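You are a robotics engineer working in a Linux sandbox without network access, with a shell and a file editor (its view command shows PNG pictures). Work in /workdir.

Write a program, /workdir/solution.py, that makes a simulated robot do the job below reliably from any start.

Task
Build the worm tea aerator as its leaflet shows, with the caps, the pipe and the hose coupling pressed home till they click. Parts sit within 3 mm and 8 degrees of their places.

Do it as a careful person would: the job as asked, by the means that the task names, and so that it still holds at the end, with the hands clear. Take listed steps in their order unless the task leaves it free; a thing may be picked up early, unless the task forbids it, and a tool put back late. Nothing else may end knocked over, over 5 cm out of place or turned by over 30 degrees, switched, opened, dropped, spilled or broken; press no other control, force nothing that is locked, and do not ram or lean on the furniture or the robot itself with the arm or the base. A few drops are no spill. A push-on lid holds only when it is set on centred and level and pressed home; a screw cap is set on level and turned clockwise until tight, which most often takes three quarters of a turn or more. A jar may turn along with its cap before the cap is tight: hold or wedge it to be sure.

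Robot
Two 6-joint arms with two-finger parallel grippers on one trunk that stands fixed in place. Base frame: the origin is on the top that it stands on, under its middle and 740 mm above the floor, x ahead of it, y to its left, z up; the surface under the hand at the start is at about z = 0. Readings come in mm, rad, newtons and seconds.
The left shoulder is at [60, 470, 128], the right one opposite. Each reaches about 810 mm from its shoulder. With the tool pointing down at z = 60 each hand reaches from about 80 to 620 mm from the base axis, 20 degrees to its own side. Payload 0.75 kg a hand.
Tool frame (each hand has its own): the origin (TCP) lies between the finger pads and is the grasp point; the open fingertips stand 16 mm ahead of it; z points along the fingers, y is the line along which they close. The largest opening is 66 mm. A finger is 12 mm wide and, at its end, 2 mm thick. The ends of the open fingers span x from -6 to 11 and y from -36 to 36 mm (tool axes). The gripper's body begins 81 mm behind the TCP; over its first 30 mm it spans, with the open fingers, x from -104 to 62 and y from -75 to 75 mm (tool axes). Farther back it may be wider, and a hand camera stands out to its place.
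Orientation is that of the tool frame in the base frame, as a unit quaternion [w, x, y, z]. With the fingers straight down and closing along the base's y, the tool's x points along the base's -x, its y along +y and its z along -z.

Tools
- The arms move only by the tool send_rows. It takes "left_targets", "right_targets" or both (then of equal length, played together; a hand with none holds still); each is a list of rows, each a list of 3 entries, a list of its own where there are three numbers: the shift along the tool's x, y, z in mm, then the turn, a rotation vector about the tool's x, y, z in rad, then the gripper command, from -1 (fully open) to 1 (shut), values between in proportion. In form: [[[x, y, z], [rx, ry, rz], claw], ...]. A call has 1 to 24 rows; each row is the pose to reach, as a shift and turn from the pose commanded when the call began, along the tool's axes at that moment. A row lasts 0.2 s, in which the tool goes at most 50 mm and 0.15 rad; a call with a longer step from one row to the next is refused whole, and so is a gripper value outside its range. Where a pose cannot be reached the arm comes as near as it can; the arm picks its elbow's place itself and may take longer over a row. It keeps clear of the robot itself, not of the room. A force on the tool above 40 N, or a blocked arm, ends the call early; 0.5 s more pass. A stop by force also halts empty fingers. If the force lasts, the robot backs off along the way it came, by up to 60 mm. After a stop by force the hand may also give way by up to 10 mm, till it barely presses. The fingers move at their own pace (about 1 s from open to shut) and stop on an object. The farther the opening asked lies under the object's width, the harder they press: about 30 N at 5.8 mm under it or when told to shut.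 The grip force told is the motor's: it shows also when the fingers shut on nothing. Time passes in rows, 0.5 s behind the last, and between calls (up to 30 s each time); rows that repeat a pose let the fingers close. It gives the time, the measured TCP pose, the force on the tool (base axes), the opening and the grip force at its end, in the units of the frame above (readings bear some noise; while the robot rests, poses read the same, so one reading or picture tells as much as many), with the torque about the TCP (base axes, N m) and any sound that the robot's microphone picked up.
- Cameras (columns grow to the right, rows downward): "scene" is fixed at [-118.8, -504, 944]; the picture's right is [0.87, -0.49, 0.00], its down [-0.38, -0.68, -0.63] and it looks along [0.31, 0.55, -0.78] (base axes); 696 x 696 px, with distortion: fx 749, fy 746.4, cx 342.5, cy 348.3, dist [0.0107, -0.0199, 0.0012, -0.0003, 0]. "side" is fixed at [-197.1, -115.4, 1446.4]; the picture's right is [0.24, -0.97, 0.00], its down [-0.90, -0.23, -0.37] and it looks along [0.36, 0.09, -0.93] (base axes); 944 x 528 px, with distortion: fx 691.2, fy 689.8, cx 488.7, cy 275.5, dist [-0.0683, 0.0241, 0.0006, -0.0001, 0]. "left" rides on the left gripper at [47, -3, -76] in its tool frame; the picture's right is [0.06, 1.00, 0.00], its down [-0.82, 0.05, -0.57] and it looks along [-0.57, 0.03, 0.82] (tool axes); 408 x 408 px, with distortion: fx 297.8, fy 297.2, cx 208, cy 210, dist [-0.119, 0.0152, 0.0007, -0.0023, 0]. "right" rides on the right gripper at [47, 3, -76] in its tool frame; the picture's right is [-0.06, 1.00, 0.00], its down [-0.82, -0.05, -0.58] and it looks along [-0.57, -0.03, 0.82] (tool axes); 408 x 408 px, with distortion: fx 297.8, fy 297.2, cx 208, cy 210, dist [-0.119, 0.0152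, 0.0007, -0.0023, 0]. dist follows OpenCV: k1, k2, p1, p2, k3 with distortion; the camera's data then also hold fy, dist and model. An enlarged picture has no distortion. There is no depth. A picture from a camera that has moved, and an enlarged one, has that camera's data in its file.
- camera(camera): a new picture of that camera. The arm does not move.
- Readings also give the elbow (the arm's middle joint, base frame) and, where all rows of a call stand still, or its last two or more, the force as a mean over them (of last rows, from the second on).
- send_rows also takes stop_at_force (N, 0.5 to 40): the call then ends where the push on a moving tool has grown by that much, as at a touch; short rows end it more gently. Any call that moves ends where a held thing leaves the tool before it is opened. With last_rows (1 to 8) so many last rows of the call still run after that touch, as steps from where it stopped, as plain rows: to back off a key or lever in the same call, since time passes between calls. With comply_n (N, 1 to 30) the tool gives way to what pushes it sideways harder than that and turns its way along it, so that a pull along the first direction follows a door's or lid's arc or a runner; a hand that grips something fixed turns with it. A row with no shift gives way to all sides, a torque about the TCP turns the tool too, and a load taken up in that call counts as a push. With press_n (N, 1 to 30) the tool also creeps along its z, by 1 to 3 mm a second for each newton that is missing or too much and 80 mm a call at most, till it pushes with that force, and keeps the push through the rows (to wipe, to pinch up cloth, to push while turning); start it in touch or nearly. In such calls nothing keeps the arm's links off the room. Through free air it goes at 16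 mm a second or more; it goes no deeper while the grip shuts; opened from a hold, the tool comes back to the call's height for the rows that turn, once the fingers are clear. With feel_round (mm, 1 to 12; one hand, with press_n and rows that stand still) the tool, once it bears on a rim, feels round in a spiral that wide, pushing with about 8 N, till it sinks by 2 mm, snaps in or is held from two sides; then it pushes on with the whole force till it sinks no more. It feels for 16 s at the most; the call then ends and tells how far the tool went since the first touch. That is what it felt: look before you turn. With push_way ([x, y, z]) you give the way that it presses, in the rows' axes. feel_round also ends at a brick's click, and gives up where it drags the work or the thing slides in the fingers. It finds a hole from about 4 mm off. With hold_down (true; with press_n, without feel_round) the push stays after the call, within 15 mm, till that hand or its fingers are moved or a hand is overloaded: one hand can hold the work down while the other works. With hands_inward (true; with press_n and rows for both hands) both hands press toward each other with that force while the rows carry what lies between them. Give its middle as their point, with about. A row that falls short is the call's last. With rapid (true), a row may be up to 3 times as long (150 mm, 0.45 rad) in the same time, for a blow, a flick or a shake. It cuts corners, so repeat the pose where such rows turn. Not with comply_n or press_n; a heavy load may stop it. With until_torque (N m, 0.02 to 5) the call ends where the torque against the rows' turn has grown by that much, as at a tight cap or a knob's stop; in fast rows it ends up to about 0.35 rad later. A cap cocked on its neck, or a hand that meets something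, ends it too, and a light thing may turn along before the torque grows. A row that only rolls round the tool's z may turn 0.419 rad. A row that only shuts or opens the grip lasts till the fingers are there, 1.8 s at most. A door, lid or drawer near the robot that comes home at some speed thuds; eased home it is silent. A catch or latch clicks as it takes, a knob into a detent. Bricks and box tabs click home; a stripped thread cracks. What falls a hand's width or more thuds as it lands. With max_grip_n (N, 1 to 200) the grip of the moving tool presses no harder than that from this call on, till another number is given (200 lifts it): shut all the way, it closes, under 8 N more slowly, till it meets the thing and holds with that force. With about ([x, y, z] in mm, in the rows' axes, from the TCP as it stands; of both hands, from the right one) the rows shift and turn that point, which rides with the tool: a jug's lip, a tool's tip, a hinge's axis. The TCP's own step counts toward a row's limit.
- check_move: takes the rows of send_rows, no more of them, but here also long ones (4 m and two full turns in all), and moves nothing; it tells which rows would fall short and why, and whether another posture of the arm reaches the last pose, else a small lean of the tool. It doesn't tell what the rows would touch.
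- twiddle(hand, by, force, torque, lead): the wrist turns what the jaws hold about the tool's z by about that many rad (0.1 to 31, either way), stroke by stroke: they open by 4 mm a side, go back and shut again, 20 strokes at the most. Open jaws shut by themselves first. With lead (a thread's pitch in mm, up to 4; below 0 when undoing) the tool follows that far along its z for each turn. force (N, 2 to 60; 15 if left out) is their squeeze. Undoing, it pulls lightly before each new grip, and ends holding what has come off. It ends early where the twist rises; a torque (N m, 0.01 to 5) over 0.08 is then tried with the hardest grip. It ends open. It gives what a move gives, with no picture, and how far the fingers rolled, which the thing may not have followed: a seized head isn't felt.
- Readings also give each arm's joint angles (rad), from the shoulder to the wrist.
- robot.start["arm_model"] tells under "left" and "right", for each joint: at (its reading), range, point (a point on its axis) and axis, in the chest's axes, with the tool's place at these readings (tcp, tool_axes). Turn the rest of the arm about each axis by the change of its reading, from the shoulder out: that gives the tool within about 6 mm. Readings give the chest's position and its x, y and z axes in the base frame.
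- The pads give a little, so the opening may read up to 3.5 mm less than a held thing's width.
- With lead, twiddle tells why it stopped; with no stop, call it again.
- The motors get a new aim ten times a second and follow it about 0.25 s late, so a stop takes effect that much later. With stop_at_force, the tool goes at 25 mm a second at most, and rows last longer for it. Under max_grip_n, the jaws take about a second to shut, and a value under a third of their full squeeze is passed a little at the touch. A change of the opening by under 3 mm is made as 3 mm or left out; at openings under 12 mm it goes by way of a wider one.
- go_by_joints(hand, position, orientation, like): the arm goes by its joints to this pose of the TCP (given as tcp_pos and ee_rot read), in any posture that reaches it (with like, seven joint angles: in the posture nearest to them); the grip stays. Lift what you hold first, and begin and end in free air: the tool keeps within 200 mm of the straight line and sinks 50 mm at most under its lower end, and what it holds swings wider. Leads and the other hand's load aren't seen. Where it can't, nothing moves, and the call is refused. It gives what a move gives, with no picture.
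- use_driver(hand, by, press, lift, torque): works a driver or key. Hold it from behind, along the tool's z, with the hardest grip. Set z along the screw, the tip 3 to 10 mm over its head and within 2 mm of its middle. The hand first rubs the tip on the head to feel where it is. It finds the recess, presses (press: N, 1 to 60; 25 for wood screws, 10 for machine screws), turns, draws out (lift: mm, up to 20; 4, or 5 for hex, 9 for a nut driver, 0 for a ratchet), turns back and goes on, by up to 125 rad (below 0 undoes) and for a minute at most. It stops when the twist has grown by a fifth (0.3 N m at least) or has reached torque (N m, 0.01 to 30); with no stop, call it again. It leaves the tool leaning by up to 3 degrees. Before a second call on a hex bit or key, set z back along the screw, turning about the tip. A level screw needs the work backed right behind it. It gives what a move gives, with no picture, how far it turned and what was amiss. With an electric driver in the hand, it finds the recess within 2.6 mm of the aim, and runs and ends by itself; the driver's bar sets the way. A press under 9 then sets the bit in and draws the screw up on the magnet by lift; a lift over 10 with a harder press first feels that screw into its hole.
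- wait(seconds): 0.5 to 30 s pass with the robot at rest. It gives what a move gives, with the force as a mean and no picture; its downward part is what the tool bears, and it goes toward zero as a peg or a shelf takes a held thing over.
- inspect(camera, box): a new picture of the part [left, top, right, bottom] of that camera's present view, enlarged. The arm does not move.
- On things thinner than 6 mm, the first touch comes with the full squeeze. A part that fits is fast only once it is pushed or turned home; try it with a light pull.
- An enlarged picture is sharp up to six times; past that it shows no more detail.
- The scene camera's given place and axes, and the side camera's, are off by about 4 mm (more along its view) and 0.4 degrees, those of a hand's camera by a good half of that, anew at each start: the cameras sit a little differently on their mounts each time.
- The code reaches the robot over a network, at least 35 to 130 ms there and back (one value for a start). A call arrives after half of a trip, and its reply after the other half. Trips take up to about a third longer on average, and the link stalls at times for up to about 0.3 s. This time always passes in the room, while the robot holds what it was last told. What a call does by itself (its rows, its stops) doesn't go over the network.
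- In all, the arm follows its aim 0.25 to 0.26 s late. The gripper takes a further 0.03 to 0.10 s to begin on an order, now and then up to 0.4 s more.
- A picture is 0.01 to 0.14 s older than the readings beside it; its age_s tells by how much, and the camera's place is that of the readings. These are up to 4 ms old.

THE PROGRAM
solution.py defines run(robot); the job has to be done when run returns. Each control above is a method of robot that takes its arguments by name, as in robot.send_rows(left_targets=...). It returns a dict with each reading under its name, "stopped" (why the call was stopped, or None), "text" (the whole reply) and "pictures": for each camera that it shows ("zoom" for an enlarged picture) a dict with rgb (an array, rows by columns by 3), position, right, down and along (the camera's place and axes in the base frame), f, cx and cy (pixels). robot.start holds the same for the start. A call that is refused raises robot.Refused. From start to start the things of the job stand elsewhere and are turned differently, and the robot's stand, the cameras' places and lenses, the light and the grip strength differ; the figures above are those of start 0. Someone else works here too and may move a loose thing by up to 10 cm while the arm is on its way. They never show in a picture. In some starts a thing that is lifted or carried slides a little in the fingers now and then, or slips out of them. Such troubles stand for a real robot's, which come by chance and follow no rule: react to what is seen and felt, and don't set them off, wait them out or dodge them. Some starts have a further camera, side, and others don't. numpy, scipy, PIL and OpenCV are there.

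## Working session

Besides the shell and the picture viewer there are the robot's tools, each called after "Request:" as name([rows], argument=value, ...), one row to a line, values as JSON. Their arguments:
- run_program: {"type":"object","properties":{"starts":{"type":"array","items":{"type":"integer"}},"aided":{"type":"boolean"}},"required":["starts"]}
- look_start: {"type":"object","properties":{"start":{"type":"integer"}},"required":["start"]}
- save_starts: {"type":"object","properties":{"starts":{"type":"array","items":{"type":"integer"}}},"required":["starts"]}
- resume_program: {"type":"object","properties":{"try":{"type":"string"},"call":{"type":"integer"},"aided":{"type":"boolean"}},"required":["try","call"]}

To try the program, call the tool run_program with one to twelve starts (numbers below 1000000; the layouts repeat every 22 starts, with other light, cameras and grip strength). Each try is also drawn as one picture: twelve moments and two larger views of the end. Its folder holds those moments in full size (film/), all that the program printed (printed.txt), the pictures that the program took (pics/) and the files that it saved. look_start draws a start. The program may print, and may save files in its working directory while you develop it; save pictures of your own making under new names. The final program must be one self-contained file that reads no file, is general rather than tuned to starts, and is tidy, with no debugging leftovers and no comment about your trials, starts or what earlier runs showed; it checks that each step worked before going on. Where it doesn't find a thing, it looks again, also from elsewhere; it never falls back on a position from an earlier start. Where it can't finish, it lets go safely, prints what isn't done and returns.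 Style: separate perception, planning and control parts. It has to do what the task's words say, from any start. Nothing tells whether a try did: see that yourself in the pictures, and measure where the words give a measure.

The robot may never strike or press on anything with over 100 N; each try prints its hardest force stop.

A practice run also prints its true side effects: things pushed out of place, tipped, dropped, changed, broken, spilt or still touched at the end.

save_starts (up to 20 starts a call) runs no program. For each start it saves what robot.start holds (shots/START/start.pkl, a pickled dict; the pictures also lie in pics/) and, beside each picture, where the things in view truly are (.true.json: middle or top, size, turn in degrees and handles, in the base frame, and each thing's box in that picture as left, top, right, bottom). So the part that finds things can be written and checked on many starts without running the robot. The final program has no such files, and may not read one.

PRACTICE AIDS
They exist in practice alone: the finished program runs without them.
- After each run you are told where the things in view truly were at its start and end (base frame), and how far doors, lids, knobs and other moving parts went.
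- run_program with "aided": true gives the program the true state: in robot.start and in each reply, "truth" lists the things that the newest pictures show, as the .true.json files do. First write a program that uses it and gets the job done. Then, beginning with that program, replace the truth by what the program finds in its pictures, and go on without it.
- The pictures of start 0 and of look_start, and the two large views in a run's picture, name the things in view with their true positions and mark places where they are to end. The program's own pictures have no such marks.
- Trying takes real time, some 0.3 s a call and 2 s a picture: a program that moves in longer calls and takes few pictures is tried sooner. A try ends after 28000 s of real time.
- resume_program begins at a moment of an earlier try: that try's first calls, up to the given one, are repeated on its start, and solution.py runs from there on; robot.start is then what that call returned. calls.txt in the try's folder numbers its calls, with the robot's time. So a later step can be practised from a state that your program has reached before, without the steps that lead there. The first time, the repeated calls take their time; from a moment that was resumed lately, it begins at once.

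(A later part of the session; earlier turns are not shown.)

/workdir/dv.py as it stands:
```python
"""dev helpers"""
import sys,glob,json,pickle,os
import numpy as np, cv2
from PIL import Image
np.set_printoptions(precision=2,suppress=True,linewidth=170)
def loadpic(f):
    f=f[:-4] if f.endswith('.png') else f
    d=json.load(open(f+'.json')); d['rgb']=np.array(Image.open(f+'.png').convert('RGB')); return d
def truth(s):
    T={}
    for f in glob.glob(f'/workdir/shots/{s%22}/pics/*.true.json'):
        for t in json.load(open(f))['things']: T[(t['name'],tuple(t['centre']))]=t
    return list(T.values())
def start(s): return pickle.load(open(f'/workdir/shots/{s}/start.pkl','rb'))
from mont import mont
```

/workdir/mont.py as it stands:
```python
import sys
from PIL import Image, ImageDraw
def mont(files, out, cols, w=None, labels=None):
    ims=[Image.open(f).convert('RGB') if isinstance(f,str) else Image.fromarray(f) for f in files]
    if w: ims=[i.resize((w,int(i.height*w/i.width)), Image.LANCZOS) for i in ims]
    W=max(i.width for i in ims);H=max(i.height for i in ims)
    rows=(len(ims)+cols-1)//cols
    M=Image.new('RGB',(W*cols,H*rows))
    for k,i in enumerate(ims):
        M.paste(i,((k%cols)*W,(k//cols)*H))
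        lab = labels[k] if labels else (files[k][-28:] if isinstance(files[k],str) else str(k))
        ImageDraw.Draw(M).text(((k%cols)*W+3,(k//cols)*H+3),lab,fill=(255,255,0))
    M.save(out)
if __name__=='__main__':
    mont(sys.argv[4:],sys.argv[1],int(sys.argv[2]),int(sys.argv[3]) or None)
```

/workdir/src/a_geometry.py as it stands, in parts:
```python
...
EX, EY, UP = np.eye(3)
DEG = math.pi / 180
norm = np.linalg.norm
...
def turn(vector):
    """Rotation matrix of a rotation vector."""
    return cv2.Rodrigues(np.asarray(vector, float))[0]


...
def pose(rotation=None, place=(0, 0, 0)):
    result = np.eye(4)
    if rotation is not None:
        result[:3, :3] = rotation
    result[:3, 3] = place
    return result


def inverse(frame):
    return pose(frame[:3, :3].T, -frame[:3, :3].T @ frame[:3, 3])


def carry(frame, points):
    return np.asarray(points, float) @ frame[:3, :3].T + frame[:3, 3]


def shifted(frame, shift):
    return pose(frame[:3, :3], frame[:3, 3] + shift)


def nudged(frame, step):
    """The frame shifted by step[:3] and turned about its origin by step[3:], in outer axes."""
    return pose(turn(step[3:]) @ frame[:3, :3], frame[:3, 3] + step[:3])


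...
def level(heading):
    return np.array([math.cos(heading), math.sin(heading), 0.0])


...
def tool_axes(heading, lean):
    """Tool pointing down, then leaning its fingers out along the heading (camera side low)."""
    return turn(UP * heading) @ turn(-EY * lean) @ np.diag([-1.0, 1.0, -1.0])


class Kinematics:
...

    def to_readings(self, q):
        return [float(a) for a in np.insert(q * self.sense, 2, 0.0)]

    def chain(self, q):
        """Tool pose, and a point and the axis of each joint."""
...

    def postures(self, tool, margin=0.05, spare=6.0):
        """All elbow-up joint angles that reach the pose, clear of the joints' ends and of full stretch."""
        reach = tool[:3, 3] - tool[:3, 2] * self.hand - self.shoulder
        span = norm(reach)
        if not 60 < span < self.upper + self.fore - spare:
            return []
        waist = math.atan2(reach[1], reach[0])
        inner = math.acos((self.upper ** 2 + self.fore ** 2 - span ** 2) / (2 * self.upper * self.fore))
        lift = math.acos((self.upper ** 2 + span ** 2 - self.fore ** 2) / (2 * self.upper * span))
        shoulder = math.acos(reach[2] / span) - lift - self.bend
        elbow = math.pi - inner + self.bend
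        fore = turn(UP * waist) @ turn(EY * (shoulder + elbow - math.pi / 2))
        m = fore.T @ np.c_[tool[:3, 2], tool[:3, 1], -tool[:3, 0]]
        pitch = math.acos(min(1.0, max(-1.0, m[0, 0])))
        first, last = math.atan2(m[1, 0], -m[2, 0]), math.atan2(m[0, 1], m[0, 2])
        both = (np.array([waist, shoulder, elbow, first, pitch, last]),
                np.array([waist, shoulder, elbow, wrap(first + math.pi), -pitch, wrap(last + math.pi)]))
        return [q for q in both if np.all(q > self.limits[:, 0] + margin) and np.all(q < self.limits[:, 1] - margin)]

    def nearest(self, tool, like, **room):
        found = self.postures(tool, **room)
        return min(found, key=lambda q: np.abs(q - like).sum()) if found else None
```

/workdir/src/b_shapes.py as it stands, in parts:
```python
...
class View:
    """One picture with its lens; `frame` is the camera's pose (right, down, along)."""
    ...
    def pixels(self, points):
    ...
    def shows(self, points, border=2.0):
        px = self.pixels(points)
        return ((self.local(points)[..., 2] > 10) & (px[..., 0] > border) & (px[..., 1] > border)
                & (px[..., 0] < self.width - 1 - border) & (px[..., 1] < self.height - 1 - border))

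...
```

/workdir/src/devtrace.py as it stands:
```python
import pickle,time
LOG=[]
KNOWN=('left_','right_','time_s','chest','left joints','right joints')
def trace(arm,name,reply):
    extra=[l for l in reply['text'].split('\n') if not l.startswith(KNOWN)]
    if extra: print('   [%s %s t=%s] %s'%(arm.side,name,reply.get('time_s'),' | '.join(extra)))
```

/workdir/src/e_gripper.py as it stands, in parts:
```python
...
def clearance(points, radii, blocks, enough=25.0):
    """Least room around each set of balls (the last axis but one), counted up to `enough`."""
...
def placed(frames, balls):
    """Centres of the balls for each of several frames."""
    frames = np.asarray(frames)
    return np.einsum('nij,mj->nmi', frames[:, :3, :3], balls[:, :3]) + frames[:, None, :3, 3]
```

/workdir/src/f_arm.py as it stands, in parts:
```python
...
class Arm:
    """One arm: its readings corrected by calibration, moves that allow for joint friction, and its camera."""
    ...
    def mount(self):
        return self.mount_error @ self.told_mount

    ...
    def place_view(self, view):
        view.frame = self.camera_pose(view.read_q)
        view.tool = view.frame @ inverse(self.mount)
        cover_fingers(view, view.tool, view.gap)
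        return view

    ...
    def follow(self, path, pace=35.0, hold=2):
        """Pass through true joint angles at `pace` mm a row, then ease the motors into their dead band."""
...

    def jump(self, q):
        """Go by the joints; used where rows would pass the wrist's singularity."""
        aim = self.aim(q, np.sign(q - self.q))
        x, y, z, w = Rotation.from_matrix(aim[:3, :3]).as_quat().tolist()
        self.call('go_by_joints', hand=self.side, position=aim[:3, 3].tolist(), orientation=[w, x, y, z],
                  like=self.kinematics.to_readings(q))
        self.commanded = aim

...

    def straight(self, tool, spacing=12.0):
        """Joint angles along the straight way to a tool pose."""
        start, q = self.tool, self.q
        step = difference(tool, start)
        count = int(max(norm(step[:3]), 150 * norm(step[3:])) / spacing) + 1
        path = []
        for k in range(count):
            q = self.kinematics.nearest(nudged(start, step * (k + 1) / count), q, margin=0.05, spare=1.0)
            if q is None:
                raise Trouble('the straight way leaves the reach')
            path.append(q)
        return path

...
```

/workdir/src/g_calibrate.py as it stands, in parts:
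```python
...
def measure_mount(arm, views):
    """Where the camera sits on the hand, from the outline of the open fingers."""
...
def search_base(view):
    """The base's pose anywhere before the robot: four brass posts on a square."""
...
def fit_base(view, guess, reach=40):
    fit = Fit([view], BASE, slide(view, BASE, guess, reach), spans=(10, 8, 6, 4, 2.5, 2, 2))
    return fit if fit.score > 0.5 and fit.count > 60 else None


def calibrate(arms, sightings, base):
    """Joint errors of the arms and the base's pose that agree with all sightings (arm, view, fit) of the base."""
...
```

View /workdir/tmp/m.png

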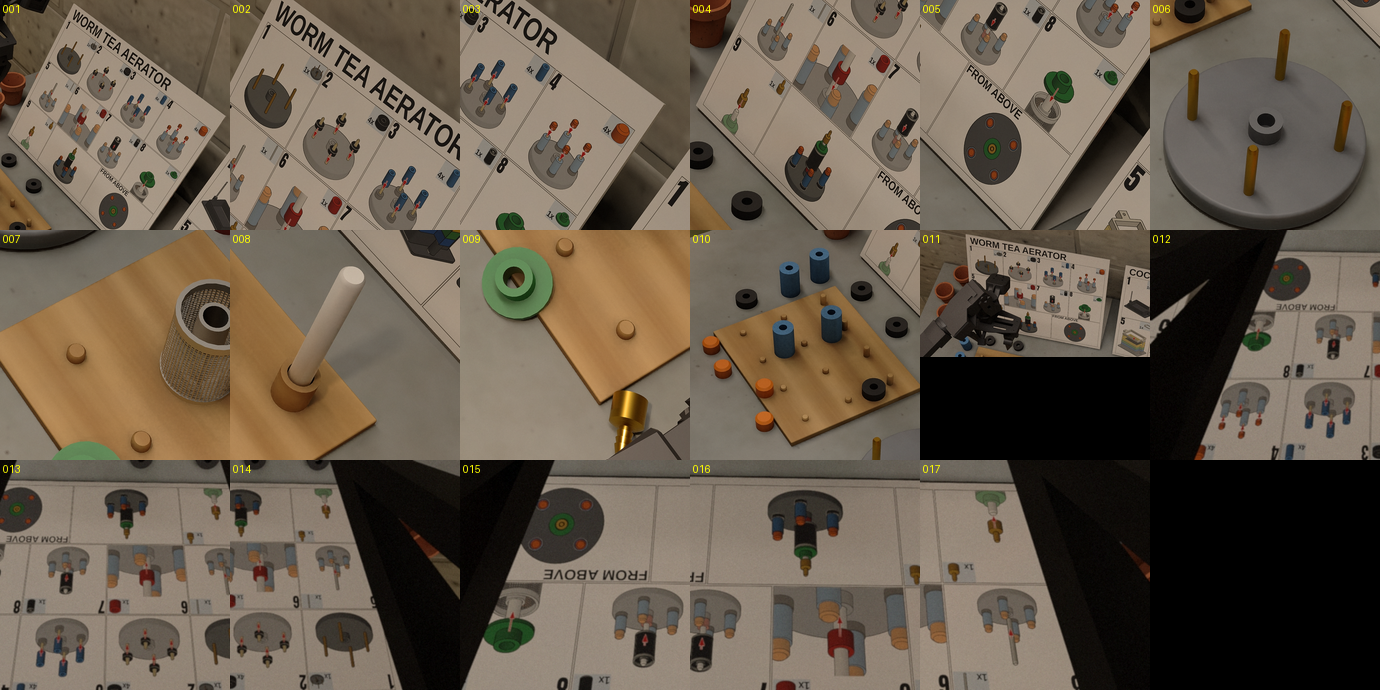

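```bash
cd /workdir; python -c "
from dv import *
for i in (1,9,12,15):
    d=loadpic('runs/002_start0/pics/%03d_zoom'%i); print(d['rgb'].shape,d['f'],d.get('fy'),d['cx'],d['cy'])
for s in range(20):
    S=start(s); print(s,np.round(S['left_tcp_pos']),np.round(S['left_ee_rot'],2),np.round(S['right_tcp_pos']),np.round(S['right_ee_rot'],2),list(S['pictures']),S['pictures']['left']['rgb'].shape,round(S['pictures']['left']['f']))
print(start(0)['arm_model']['left']['range'])
"; cat runs/004_start0/calls.txt | head -8; ls -la --time-style=full-iso runs/004_start*/log.pkl runs/004_start*/pics/001*png
```

```text
(696, 696, 3) 2035.8 None -5.5 841.3
(696, 696, 3) 3723.1 None -334.5 -854.6
(408, 408, 3) 546.9 None 422.6 59.9
(408, 408, 3) 964.5 None 498.7 68.4
0 [300. 292. 331.] [-0.  0.  1.  0.] [ 395. -469.  203.] [-0.01  0.    1.    0.  ] ['scene', 'right', 'left', 'side'] (408, 408, 3) 298
1 [289. 205. 310.] [-0.  0.  1.  0.] [286. -35. 248.] [-0.   -0.    1.   -0.01] ['scene', 'right', 'left', 'side'] (408, 408, 3) 298
2 [300. 187. 290.] [-0.01  0.    1.    0.01] [ 321. -145.  227.] [-0. -0.  1. -0.] ['scene', 'right', 'left', 'side'] (408, 408, 3) 298
3 [306. 177. 261.] [-0.    0.    1.    0.01] [278. -75. 268.] [-0.   -0.    1.   -0.01] ['scene', 'right', 'left', 'side'] (408, 408, 3) 298
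4 [270. 229. 319.] [-0.  0.  1.  0.] [289. -15. 225.] [-0.   -0.    1.   -0.01] ['scene', 'right', 'left', 'side'] (408, 408, 3) 298
5 [288. 206. 290.] [-0.  0.  1.  0.] [342. -86. 225.] [-0.   -0.    1.   -0.01] ['scene', 'right', 'left', 'side'] (408, 408, 3) 298
6 [358. 214. 227.] [-0.  0.  1.  0.] [349. -54. 225.] [-0.   -0.    1.   -0.01] ['scene', 'right', 'left', 'side'] (408, 408, 3) 298
7 [283. 212. 319.] [-0.    0.    1.    0.01] [346. -66. 226.] [-0.   -0.    1.   -0.01] ['scene', 'right', 'left', 'side'] (408, 408, 3) 298
8 [400. 263. 227.] [-0.01  0.    1.    0.  ] [ 326. -133.  257.] [-0.01 -0.    1.   -0.  ] ['scene', 'right', 'left', 'side'] (408, 408, 3) 298
9 [327. 132. 226.] [-0.  0.  1.  0.] [ 316. -156.  227.] [-0.   -0.    1.   -0.01] ['scene', 'right', 'left', 'side'] (408, 408, 3) 298
10 [333. 325. 316.] [-0.  0.  1.  0.] [289.  -3. 225.] [-0.   -0.    1.   -0.01] ['scene', 'right', 'left', 'side'] (408, 408, 3) 298
11 [325. 135. 226.] [-0.    0.    1.    0.01] [ 269. -104.  274.] [-0.   -0.    1.   -0.01] ['scene', 'right', 'left', 'side'] (408, 408, 3) 298
12 [308. 174. 249.] [-0.    0.    1.    0.01] [346. -67. 225.] [-0.   -0.    1.   -0.01] ['scene', 'right', 'left', 'side'] (408, 408, 3) 298
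13 [316. 157. 247.] [-0.    0.    1.    0.01] [343. -82. 226.] [-0. -0.  1. -0.] ['scene', 'right', 'left', 'side'] (408, 408, 3) 298
14 [292. 300. 327.] [-0.  0.  1.  0.] [352. -36. 228.] [-0. -0.  1. -0.] ['scene', 'right', 'left', 'side'] (408, 408, 3) 298
15 [348.  56. 225.] [-0.    0.    1.    0.01] [ 312. -166.  284.] [-0.   -0.    1.   -0.01] ['scene', 'right', 'left', 'side'] (408, 408, 3) 298
16 [278. 314. 347.] [-0.  0.  1.  0.] [289.   1. 225.] [-0.   -0.    1.   -0.01] ['scene', 'right', 'left', 'side'] (408, 408, 3) 298
17 [333. 114. 226.] [-0.01  0.    1.    0.01] [275. -86. 273.] [-0.   -0.    1.   -0.01] ['scene', 'right', 'left', 'side'] (408, 408, 3) 298
18 [365. 202. 226.] [-0.01  0.    1.    0.  ] [349. -54. 225.] [-0.   -0.    1.   -0.01] ['scene', 'right', 'left', 'side'] (408, 408, 3) 298
19 [307. 285. 325.] [-0.  0.  1.  0.] [289.  -6. 225.] [-0.   -0.    1.   -0.01] ['scene', 'right', 'left', 'side'] (408, 408, 3) 298
[[-3.05433, 3.05433], [-1.81514, 1.22173], [0.0, 0.0], [0.03491, 3.10669], [-3.05433, 3.05433], [-1.8326, 2.19911], [-3.05433, 3.05433]]
1 1.2 s send_rows
2 2.9 s go_by_joints
3 4.5 s wait
4 4.6 s camera
5 6.3 s go_by_joints
6 7.9 s wait
7 8.0 s camera
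8 10.0 s go_by_joints
-rw-r--r-- 1 agent agent 24101137 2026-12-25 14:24:26.628089171 +0000 runs/004_start0/log.pkl
-rw-r--r-- 1 agent agent 24101126 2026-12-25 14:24:21.156088940 +0000 runs/004_start22/log.pkl
-rw-r--r-- 1 agent agent 24101719 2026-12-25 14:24:21.640088960 +0000 runs/004_start44/log.pklls: cannot access 'runs/004_start*/pics/001*png': No such file or directory
```

```bash
cd /workdir; python - <<'E'
import re
s=open('src/a_geometry.py').read()
old=s[s.index("    def postures(self"):]
new='''    def shoulder_and_elbow(self, reach):
        """Elbow-up angles that put the wrist at `reach` from the shoulder."""
        span = norm(reach)
        inner = math.acos((self.upper ** 2 + self.fore ** 2 - span ** 2) / (2 * self.upper * self.fore))
        lift = math.acos((self.upper ** 2 + span ** 2 - self.fore ** 2) / (2 * self.upper * span))
        return math.acos(reach[2] / span) - lift - self.bend, math.pi - inner + self.bend

    def posture(self, tool, margin=0.06, spare=8.0, bent=0.25):
        """Joint angles for a tool pose, clear of the joints' ends, full stretch and a straight wrist; or None."""
        reach = tool[:3, 3] - tool[:3, 2] * self.hand - self.shoulder
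        if not 60 < norm(reach) < self.upper + self.fore - spare:
            return None
        waist = math.atan2(reach[1], reach[0])
        shoulder, elbow = self.shoulder_and_elbow(reach)
        fore = turn(UP * waist) @ turn(EY * (shoulder + elbow - math.pi / 2))
        m = fore.T @ np.c_[tool[:3, 2], tool[:3, 1], -tool[:3, 0]]
        pitch = math.acos(min(1.0, max(-1.0, m[0, 0])))
        q = np.array([waist, shoulder, elbow, math.atan2(m[1, 0], -m[2, 0]), pitch, math.atan2(m[0, 1], m[0, 2])])
        inside = np.all(q > self.limits[:, 0] + margin) and np.all(q < self.limits[:, 1] - margin)
        return q if inside and pitch > bent else None

    def raised(self, q, height):
        """The posture with the wrist higher up; the tool keeps its axes as far as the joints allow."""
        tool, points, _ = self.chain(q)
        reach = points[3] + UP * height - self.shoulder
        reach *= min(1.0, (self.upper + self.fore - 15) / norm(reach))
        same = self.posture(shifted(tool, self.shoulder + reach - points[3]))
        if same is not None and np.abs(same - q)[3:].max() < 1.0:
            return same
        return np.r_[q[0], self.shoulder_and_elbow(reach), q[3:]]
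'''
s=s.replace(old,new)
s=s.replace('''    def to_readings(self, q):
        return [float(a) for a in np.insert(q * self.sense, 2, 0.0)]

''','')
open('src/a_geometry.py','w').write(s)
s=open('src/f_arm.py').read()
a=s.index("    def jump(self"); b=s.index("    def straight(self")
s=s[:a]+s[b:]
s=s.replace("q = self.kinematics.nearest(nudged(start, step * (k + 1) / count), q, margin=0.05, spare=1.0)","q = self.kinematics.posture(nudged(start, step * (k + 1) / count), margin=0.02, spare=1.0, bent=0.1)")
s=s.replace("        start, q = self.tool, self.q\n","        start = self.tool\n")
open('src/f_arm.py','w').write(s)
E
cat > src/h_route.py <<'E'
from g_calibrate import *  # DEV

# ======================================================================================
# Planning: ways through free air
# ======================================================================================


def link_balls(kinematics, q):
    """Centres of balls along the upper arm and the forearm."""
    points = kinematics.chain(q)[1]
    return np.r_[np.linspace(points[1], points[2], 7)[3:], np.linspace(points[2], points[3], 8)[1:]]


LINK_RADII = np.array([35, 35, 38, 45, 40, 35, 35, 35, 38, 38, 38], float)


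def room_along(arm, postures, balls, blocks):
    """Room around the arm and the balls that ride on its tool, for each posture."""
    hand = placed([arm.kinematics.tool(q) for q in postures], balls)
    links = np.array([link_balls(arm.kinematics, q) for q in postures])
    return np.minimum(clearance(hand, balls[:, 3], blocks), clearance(links, LINK_RADII, blocks))


def sweep(arm, a, b):
    """About how far the hand travels between two postures."""
    reach = norm((arm.kinematics.tool(a)[:3, 3] + arm.kinematics.tool(b)[:3, 3]) / 2 - arm.kinematics.shoulder)
    return norm((b - a) * [reach + 40, reach, 420, 220, 220, 130])


def route(arm, goal, balls, blocks, margin=14.0):
    """Postures to pass on a clear way to the goal, lowest way first; None if there is no such way."""
    start, kinematics = arm.q, arm.kinematics
    ends = room_along(arm, [start, goal], balls, blocks)
    known = {}

    def clear(a, b):
        key = a.tobytes() + b.tobytes()
        if key not in known:
            postures = np.linspace(a, b, int(sweep(arm, a, b) / 14) + 2)
            needed = [min(margin, ends[0] - 1.5 + 0.1 * sweep(arm, start, q), ends[1] - 1.5 + 0.1 * sweep(arm, q, goal))
                      for q in postures]
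            known[key] = np.all(room_along(arm, postures, balls, blocks) >= needed)
        return known[key]

    heights = sorted(itertools.product((0, 35, 70, 120, 180, 260), repeat=2), key=sum)
    for detour in (False, True):
        for first, second in heights:
            way = [start, kinematics.raised(start, first) if first else start,
                   kinematics.raised(goal, second) if second else goal, goal]
            if detour:
                middle = (way[1] + way[2]) / 2
                way.insert(2, np.r_[middle[0], -0.6, 1.7, middle[3:]])
            legs = [(a, b) for a, b in zip(way, way[1:]) if a is not b]
            if all(clear(a, b) for a, b in sorted(legs, key=lambda leg: sweep(arm, *leg))):
                return [b for _, b in legs]
    return None


def viewing_pose(arm, point, distance, heading, lean, off_axis=0.0):
    """Tool pose from which the camera sees the point, `off_axis` toward the picture's free upper half."""
    axes = tool_axes(heading, lean)
    sight = arm.mount[:3, :3] @ [0, -math.sin(off_axis), math.cos(off_axis)]
    return pose(axes, point - axes @ (arm.mount[:3, 3] + distance * sight))


def bearing(arm, point):
    way = np.asarray(point)[:2] - arm.kinematics.shoulder[:2]
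    return math.atan2(way[1], way[0])
E
cat > tmp/cover.py <<'E'
import sys; sys.path.insert(0,'/workdir/src'); sys.path.insert(0,'/workdir')
from dv import *
from h_route import *
class R: start=start(0)
arm=Arm(R,'left')
K=arm.kinematics
for r in (150,200,250,300,350,400,450,500):
    out=[]
    for z in (200,240,280):
        ok=[l for l in range(-50,40,5) if K.posture(pose(tool_axes(0,l*DEG),K.shoulder*[1,1,0]+[r,0,z])) is not None]
        out.append((z,min(ok) if ok else None))
    print(r,out)
E
python tmp/cover.py
```

```text
150 [(200, -50), (240, -40), (280, -25)]
200 [(200, -50), (240, -40), (280, -25)]
250 [(200, -45), (240, -35), (280, -25)]
300 [(200, -40), (240, -30), (280, -20)]
350 [(200, -35), (240, -25), (280, -20)]
400 [(200, -25), (240, -20), (280, -15)]
450 [(200, -20), (240, -15), (280, -5)]
500 [(200, -5), (240, 0), (280, 5)]
```

```bash
cd /workdir; cat > solution.py <<'E'
import sys; sys.path.insert(0,'/workdir/src')
import pickle,time
from h_route import *
np.set_printoptions(precision=2,suppress=True,linewidth=170)
def run(robot):
    arms=[Arm(robot,s) for s in('left','right')]
    LOG=[]
    cam,ins=robot.camera,robot.inspect
    last={}
    class Proxy:
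        start=robot.start; Refused=robot.Refused
        def __getattr__(s,n): return getattr(robot,n)
        def camera(s,**k): last['r']=robot.camera(**k); return last['r']
        def inspect(s,**k): last['r']=robot.inspect(**k); return last['r']
    for a in arms: a.robot=Proxy()
    def look(arm,tag,at=None):
        v=arm.look(at); r=last['r']
        LOG.append(dict(side=arm.side,tag=tag,pic=list(r['pictures'].values())[0],read_q=v.read_q,gap=v.gap,truth=r.get('truth')))
        return v
    def go(arm,T):
        q=arm.kinematics.posture(T)
        if q is None: print('unreachable',T[:3,3]); return False
        arm.follow([q],pace=45); return True
    def polar(arm,r,az,z,lean):
        h=az*DEG*(1 if arm.side=='left' else -1)
        return pose(tool_axes(h,lean*DEG),arm.kinematics.shoulder*[1,1,0]+r*level(h)+UP*z)
    for arm in arms:
        if arm.tool[2,3]<270: arm.follow([arm.kinematics.raised(arm.q,280-arm.tool[2,3])],pace=45)
    for arm in arms[::-1]: go(arm,polar(arm,220,0,270,-10))
    sight=[]; base=None
    for arm in arms:
        go(arm,polar(arm,430,-60,265,-5))
        v=look(arm,'find'); print('mount',measure_mount(arm,[v]),arm.mount_error[:3,3])
        fit=search_base(v)
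        if fit is None: print('no base'); go(arm,polar(arm,220,0,270,-10)); continue
        b=fit.frame; print('base',b[:3,3],fit.score)
        c=b[:3,3]+UP*50; h=bearing(arm,c); views=[v]
        sight.append((arm,v,fit))
        rel=inverse(v.frame)@b
        for dist,dh,lean,off in ((300,0,-10,.2),(270,.7,5,.15),(270,-.7,5,.15),(230,0,25,.15),(240,0,-5,.1),(330,0,20,.15)):
            T=viewing_pose(arm,c,dist,h+dh,lean*DEG,off)
            if T[2,3]<190: T=shifted(T,UP*(190-T[2,3]))
            if abs(T[1,3]-c[1])>170 and T[2,3]<230: T=shifted(T,UP*(230-T[2,3]))
            if not go(arm,T): continue
            v=look(arm,'base',carry(b,[(x*85,y*85,z) for x,y in((1,0),(0,1),(-1,0),(0,-1)) for z in(20,92)])); views.append(v)
            f=fit_base(v,b,reach=60)
            print(arm.side,T[:3,3],None if f is None else (f.score,f.count,f.frame[:3,3]))
            if f is not None: sight.append((arm,v,f))
        go(arm,polar(arm,430,-60,265,-5))
        go(arm,polar(arm,220,0,270,-10))
        base=pose(turn(UP*math.atan2(b[1,0],b[0,0])),b[:3,3]*[1,1,0])
    base,miss=calibrate(arms,sight,base)
    print('base',base[:3,3],math.atan2(base[1,0],base[0,0])/DEG,miss)
    for arm in arms: print(arm.errors/DEG)
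    for arm in arms:
        seen={}
        for r,az in [(170,0),(170,-65),(330,-72),(450,-70),(450,-45),(330,-35),(330,0)]:
            if not go(arm,polar(arm,r,az,260,-15 if r<400 else -8)): continue
            v=look(arm,'survey'); tr=LOG[-1]['truth']
            things=tr['things'] if isinstance(tr,dict) else tr
            for t in things or []:
                if 'centre' not in t: continue
                c=np.array(t['centre']); key=(t['name'],tuple(t['centre']))
                px=v.pixels(c)
                if max(t['size'])>170 or not v.shows(c,25) or v.covered[int(px[1]),int(px[0])] or norm(c-v.eye)>420 or seen.get(key,0)>=(1 if 'gasket' in key[0] or 'stone' in key[0] else 3): continue
                seen[key]=seen.get(key,0)+1
                s=max(t['size'])*.5+15
                look(arm,key,c+s*np.r_[np.eye(3),-np.eye(3)])
        print(seen.keys())
        go(arm,polar(arm,220,0,270,-10))
    pickle.dump(dict(log=LOG,base=base,arms={a.side:(a.errors,a.mount_error,a.told_mount) for a in arms},start=robot.start),open('log.pkl','wb'))
E
```

```text
(no output)
```

Request:
run_program(starts=[0,2], aided=true)

```text
start 0: the program ran to its end; ended at 90 s after 81 calls; force stops 0; side effects: none; picture: runs/007_start0/film.png
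truly, at the start (base frame, mm): rubber gasket middle [288.0, 501.0, 6.0], turned -148.0 degrees; air stone middle [408.0, 496.0, 23.0], turned 101.0 degrees; rubber gasket middle [448.0, 339.0, 6.0], turned 68.0 degrees; air stone middle [357.0, 367.0, 32.0], turned -16.0 degrees; rubber gasket middle [444.0, 432.0, 6.0], turned 148.0 degrees; air stone middle [355.0, 490.0, 23.0], turned -20.0 degrees; rubber gasket middle [352.0, 243.0, 15.0], turned -11.0 degrees; air stone middle [285.0, 373.0, 32.0], turned -68.0 degrees; spacer collar middle [434.0, -76.0, 11.0], turned 46.0 degrees; mesh basket middle [328.0, -175.0, 49.0], turned -157.0 degrees; basket lid middle [205.0, -207.0, 18.0], turned -79.0 degrees; stone cap middle [201.0, 436.0, 9.0], turned -139.0 degrees; stone cap middle [196.0, 386.0, 9.0], turned -156.0 degrees; stone cap middle [202.0, 271.0, 9.0], turned 20.0 degrees; stone cap middle [226.0, 317.0, 18.0], turned 77.0 degrees; air pipe middle [368.0, -271.0, 92.0], turned -90.0 degrees
truly, at the end (base frame, mm): rubber gasket middle [288.0, 501.0, 6.0], turned -148.0 degrees; air stone middle [408.0, 496.0, 23.0], turned 101.0 degrees; rubber gasket middle [448.0, 339.0, 6.0], turned 68.0 degrees; air stone middle [357.0, 367.0, 32.0], turned -16.0 degrees; rubber gasket middle [444.0, 432.0, 6.0], turned 148.0 degrees; air stone middle [355.0, 490.0, 23.0], turned -20.0 degrees; rubber gasket middle [352.0, 243.0, 15.0], turned -11.0 degrees; air stone middle [285.0, 373.0, 32.0], turned -68.0 degrees; spacer collar middle [434.0, -76.0, 11.0], turned 46.0 degrees; mesh basket middle [328.0, -175.0, 49.0], turned -157.0 degrees; basket lid middle [205.0, -207.0, 18.0], turned -79.0 degrees; stone cap middle [201.0, 436.0, 9.0], turned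 -139.0 degrees; stone cap middle [196.0, 386.0, 9.0], turned -156.0 degrees; stone cap middle [202.0, 271.0, 9.0], turned 20.0 degrees; stone cap middle [226.0, 317.0, 18.0], turned 77.0 degrees; air pipe middle [368.0, -271.0, 92.0], turned -90.0 degrees
mount 0.9434694540093794 [ 2.32  0.69 -3.29]
base [331.76  43.32   3.18] 0.7556055716925124
unreachable [308.05  70.8  257.69]
left [249.17  63.73 208.34] (np.float64(0.7356334210668914), 446, array([328.99,  44.74,   5.91]))
left [337.75 128.17 208.4 ] (np.float64(0.7477350011500845), 469, array([331.91,  48.57,   4.3 ]))
left [273.67 126.74 190.  ] (np.float64(0.7665593027996517), 406, array([328.78,  47.62,  10.33]))
left [296.97  88.38 190.  ] (np.float64(0.7738362529368695), 330, array([329.57,  46.98,   3.66]))
left [236.82 179.17 222.52] (np.float64(0.7622770936524766), 425, array([330.11,  46.09,  12.04]))
mount 0.9667591659206672 [-0.33  0.47  0.47]
base [313.59  58.23   2.58] 0.8768220758112371
unreachable [293.52  26.76 261.01]
right [331.05 -27.13 211.22] (np.float64(0.9033308353933432), 451, array([315.64,  57.46,   5.57]))
right [232.32  25.97 211.08] (np.float64(0.9052501422583388), 415, array([318.61,  54.58,   0.4 ]))
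right [265.36 -35.07 190.  ] (np.float64(0.8832466529623595), 409, array([320.72,  55.53,   1.38]))
unreachable [284.95   7.06 191.23]
right [235.47 -91.62 224.33] (np.float64(0.8886793991454143), 427, array([317.59,  55.82,   0.28]))
base [322.23  62.65   0.  ] 45.46020183192978 [1.29 1.85 1.15 1.59 0.84 1.22 1.27 1.71 1.76 0.77 0.53]
[ 0.9   0.27  0.02 -0.85  2.36 -0.14  0.   -0.    0.12]
[ 1.24  0.64  0.1  -1.96 -1.36  0.71 -0.01 -0.    0.19]
dict_keys([('rubber gasket', (288.0, 501.0, 6.0)), ('air stone', (408.0, 496.0, 23.0)), ('air stone', (357.0, 367.0, 32.0)), ('air stone', (355.0, 490.0, 23.0)), ('stone cap', (201.0, 436.0, 9.0)), ('stone cap', (196.0, 386.0, 9.0)), ('stone cap', (202.0, 271.0, 9.0)), ('stone cap', (226.0, 317.0, 18.0)), ('air stone', (285.0, 373.0, 32.0)), ('rubber gasket', (352.0, 243.0, 15.0)), ('mesh basket', (328.0, -175.0, 49.0)), ('rubber gasket', (448.0, 339.0, 6.0)), ('rubber gasket', (444.0, 432.0, 6.0))])
dict_keys([('mesh basket', (328.0, -175.0, 49.0)), ('basket lid', (205.0, -207.0, 18.0)), ('spacer collar', (434.0, -76.0, 11.0)), ('air pipe', (368.0, -271.0, 92.0))])

start 2: the program ran to its end; ended at 95 s after 85 calls; force stops 0; side effects: none; picture: runs/007_start2/film.png
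truly, at the start (base frame, mm): rubber gasket middle [454.0, 200.0, 6.0], turned 165.0 degrees; air stone middle [322.0, 315.0, 32.0], turned 117.0 degrees; rubber gasket middle [322.0, 397.0, 6.0], turned 145.0 degrees; air stone middle [350.0, 239.0, 32.0], turned -4.0 degrees; rubber gasket middle [321.0, 185.0, 15.0], turned 4.0 degrees; air stone middle [432.0, 379.0, 23.0], turned 29.0 degrees; rubber gasket middle [437.0, 112.0, 6.0], turned -24.0 degrees; air stone middle [403.0, 227.0, 32.0], turned -84.0 degrees; spacer collar middle [281.0, -287.0, 20.0], turned 21.0 degrees; mesh basket middle [346.0, -205.0, 49.0], turned -167.0 degrees; basket lid middle [209.0, -333.0, 16.0], turned 158.0 degrees; stone cap middle [274.0, 312.0, 18.0], turned -172.0 degrees; stone cap middle [225.0, 255.0, 18.0], turned 163.0 degrees; stone cap middle [269.0, 393.0, 9.0], turned -160.0 degrees; stone cap middle [171.0, 145.0, 9.0], turned -85.0 degrees; air pipe middle [382.0, -390.0, 92.0], turned -91.0 degrees
truly, at the end (base frame, mm): rubber gasket middle [454.0, 200.0, 6.0], turned 165.0 degrees; air stone middle [322.0, 315.0, 32.0], turned 117.0 degrees; rubber gasket middle [322.0, 397.0, 6.0], turned 145.0 degrees; air stone middle [350.0, 239.0, 32.0], turned -4.0 degrees; rubber gasket middle [321.0, 185.0, 15.0], turned 4.0 degrees; air stone middle [432.0, 379.0, 23.0], turned 29.0 degrees; rubber gasket middle [437.0, 112.0, 6.0], turned -24.0 degrees; air stone middle [403.0, 227.0, 32.0], turned -84.0 degrees; spacer collar middle [281.0, -287.0, 20.0], turned 21.0 degrees; mesh basket middle [346.0, -205.0, 49.0], turned -167.0 degrees; basket lid middle [209.0, -333.0, 16.0], turned 158.0 degrees; stone cap middle [274.0, 312.0, 18.0], turned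 -172.0 degrees; stone cap middle [225.0, 255.0, 18.0], turned 163.0 degrees; stone cap middle [269.0, 393.0, 9.0], turned -160.0 degrees; stone cap middle [171.0, 145.0, 9.0], turned -85.0 degrees; air pipe middle [382.0, -390.0, 92.0], turned -91.0 degrees
mount 0.9595753017292346 [-3.83  3.02  3.46]
base [317.12 -41.52   3.44] 0.8093416092271152
unreachable [291.75  -8.86 265.89]
left [229.91 -12.81 215.06] (np.float64(0.8326222685951233), 426, array([324.65, -40.11,   4.89]))
left [330.53  49.5  215.09] (np.float64(0.8243013362072693), 468, array([320.55, -38.71,   5.66]))
left [261.62  53.65 190.  ] (np.float64(0.8037333158246752), 402, array([325.04, -39.17,   5.01]))
left [282.14  10.56 195.77] (np.float64(0.827450356191227), 332, array([321.82, -40.49,   5.08]))
left [230.39 109.31 227.08] (np.float64(0.8264712231082672), 418, array([322.29, -40.49,   4.22]))
mount 0.9627893663230735 [1.8  0.12 2.33]
base [319.57 -43.78   2.14] 0.7889067891092226
unreachable [296.87 -72.3  262.22]
right [ 328.3  -130.08  212.61] (np.float64(0.8027428794933913), 454, array([320.75, -40.54,   5.84]))
right [236.09 -66.7  212.59] (np.float64(0.7918510341108358), 435, array([320.09, -45.7 ,   1.37]))
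right [ 262.15 -131.63  190.  ] (np.float64(0.7970050219953162), 403, array([322.87, -43.43,   1.46]))
right [285.69 -90.47 192.75] (np.float64(0.7933925214318781), 349, array([321.01, -43.75,   4.06]))
right [ 226.34 -184.43  226.15] (np.float64(0.799864522100213), 410, array([321.5 , -43.36,   0.47]))
base [327.79 -40.67   0.  ] 45.07954470422672 [1.23 1.34 1.65 0.63 1.3  1.03 1.29 1.71 1.58 0.69 0.6  0.75]
[-0.12  0.88 -0.19  0.46 -0.64 -2.4  -0.01 -0.    0.4 ]
[ 0.61  0.43  0.14 -1.5  -1.15 -0.67  0.    0.01  0.2 ]
dict_keys([('rubber gasket', (322.0, 397.0, 6.0)), ('air stone', (432.0, 379.0, 23.0)), ('stone cap', (269.0, 393.0, 9.0)), ('rubber gasket', (321.0, 185.0, 15.0)), ('stone cap', (225.0, 255.0, 18.0)), ('stone cap', (171.0, 145.0, 9.0)), ('rubber gasket', (454.0, 200.0, 6.0)), ('rubber gasket', (437.0, 112.0, 6.0)), ('air stone', (403.0, 227.0, 32.0)), ('air stone', (322.0, 315.0, 32.0)), ('air stone', (350.0, 239.0, 32.0)), ('stone cap', (274.0, 312.0, 18.0))])
dict_keys([('basket lid', (209.0, -333.0, 16.0)), ('air pipe', (382.0, -390.0, 92.0)), ('spacer collar', (281.0, -287.0, 20.0)), ('mesh basket', (346.0, -205.0, 49.0)), ('stone cap', (171.0, 145.0, 9.0))])
```

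```bash
cd /workdir; cat >> dv.py <<'E'
def survey(run):
    """views of a survey run, placed by its calibration"""
    sys.path.insert(0,'/workdir/src')
    import h_route as H
    L=pickle.load(open(glob.glob(f'/workdir/runs/{run}/log.pkl')[0],'rb'))
    class R: start=L['start']
    arms={}
    for s in('left','right'):
        a=arms[s]=H.Arm(R,s); a.errors,a.mount_error,a.told_mount=L['arms'][s]
    out=[]
    for e in L['log']:
        v=H.View(e['pic']); v.read_q,v.gap,v.tag,v.side,v.truth=e['read_q'],e['gap'],e['tag'],e['side'],e['truth']
        out.append(arms[e['side']].place_view(v))
    return out,arms,L['base']
E
python -c "
from dv import *
V,arms,base=survey('007_start2')
S=[v for v in V if v.tag in('survey','find')]
mont([v.rgb for v in S],'tmp/m.png',4,340)
print([ (t.get('name'),t.keys()) for t in S[-1].truth][:3])
"
```

```text
[('rubber gasket', dict_keys(['name', 'centre', 'size', 'yaw', 'tilt', 'foot_top_z'])), ('air stone', dict_keys(['name', 'centre', 'size', 'yaw', 'tilt', 'foot_top_z'])), ('rubber gasket', dict_keys(['name', 'centre', 'size', 'yaw', 'tilt', 'foot_top_z']))]
```

View /workdir/tmp/m.png

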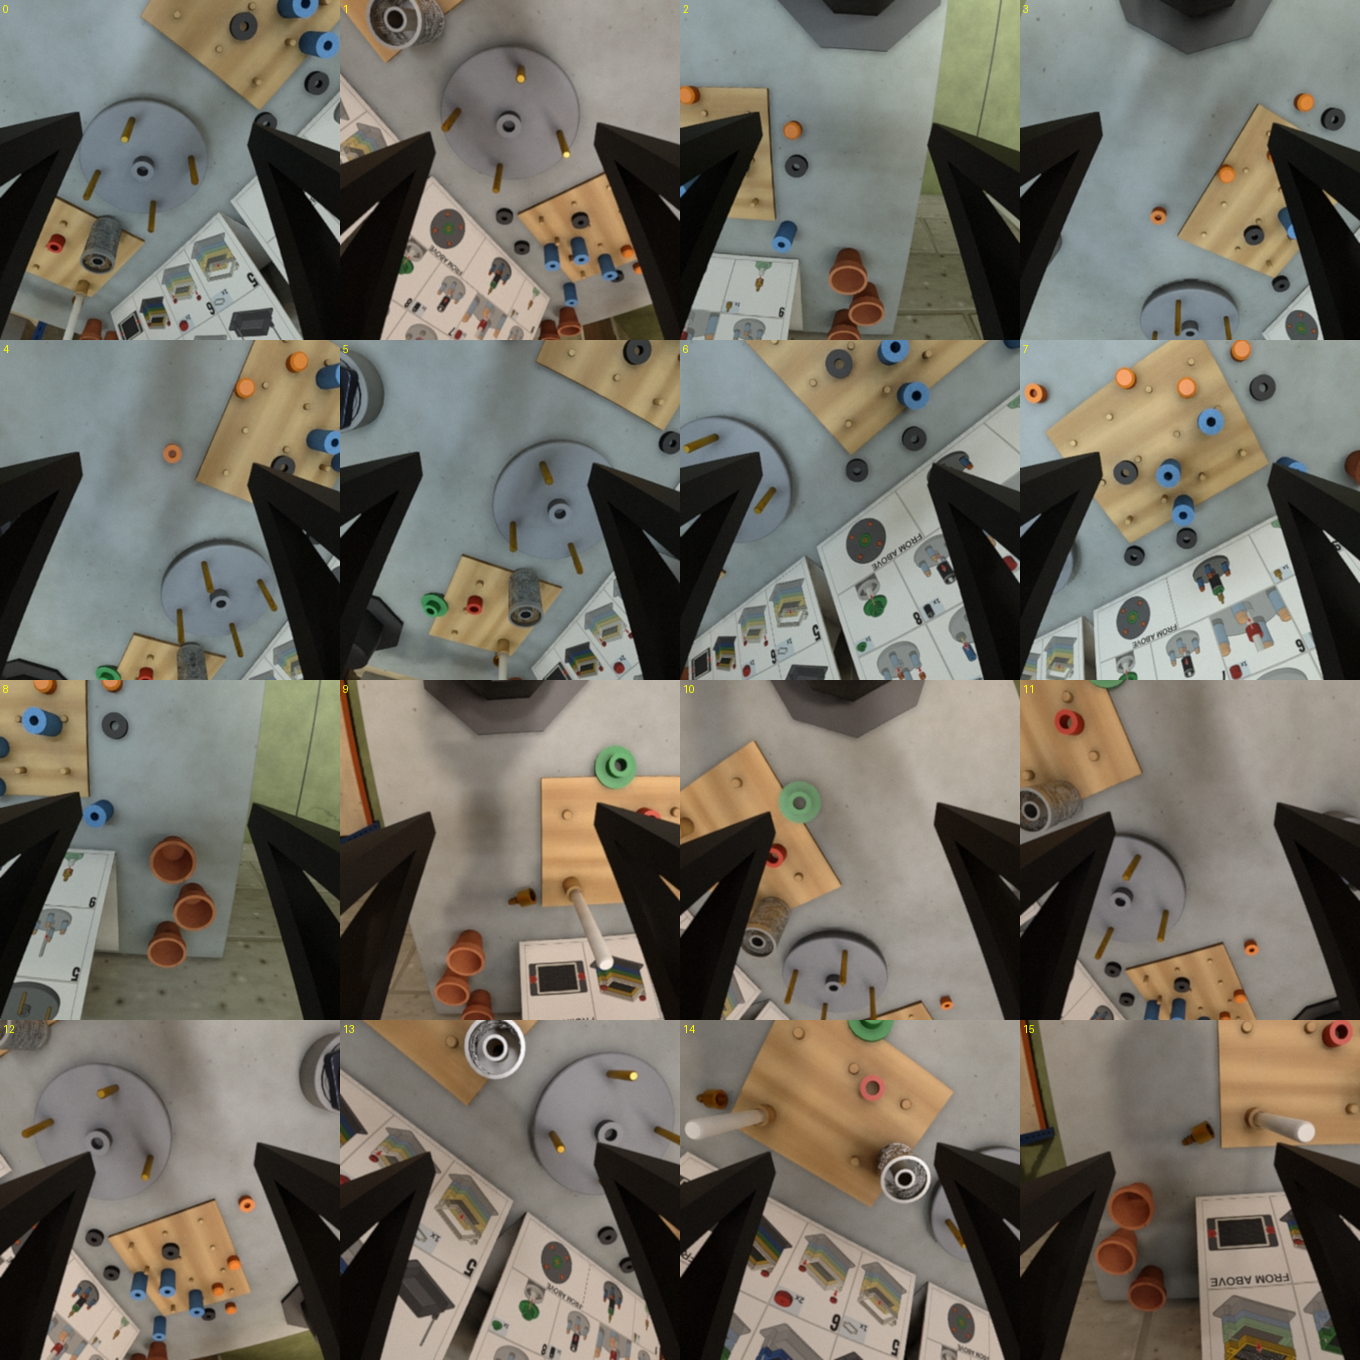

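```bash
cd /workdir; python -c "
from dv import *
ims=[];lab=[]
for r in('007_start0','007_start2'):
    V,arms,base=survey(r)
    for i,v in enumerate(V):
        if isinstance(v.tag,tuple) and (v.side=='right' and 'pipe' not in v.tag[0] or i%4==0): ims.append(v.rgb); lab.append(r[-1]+':%d'%i)
print(len(ims))
mont(ims[:28],'tmp/m.png',7,200,lab)
"
```

```text
21
```

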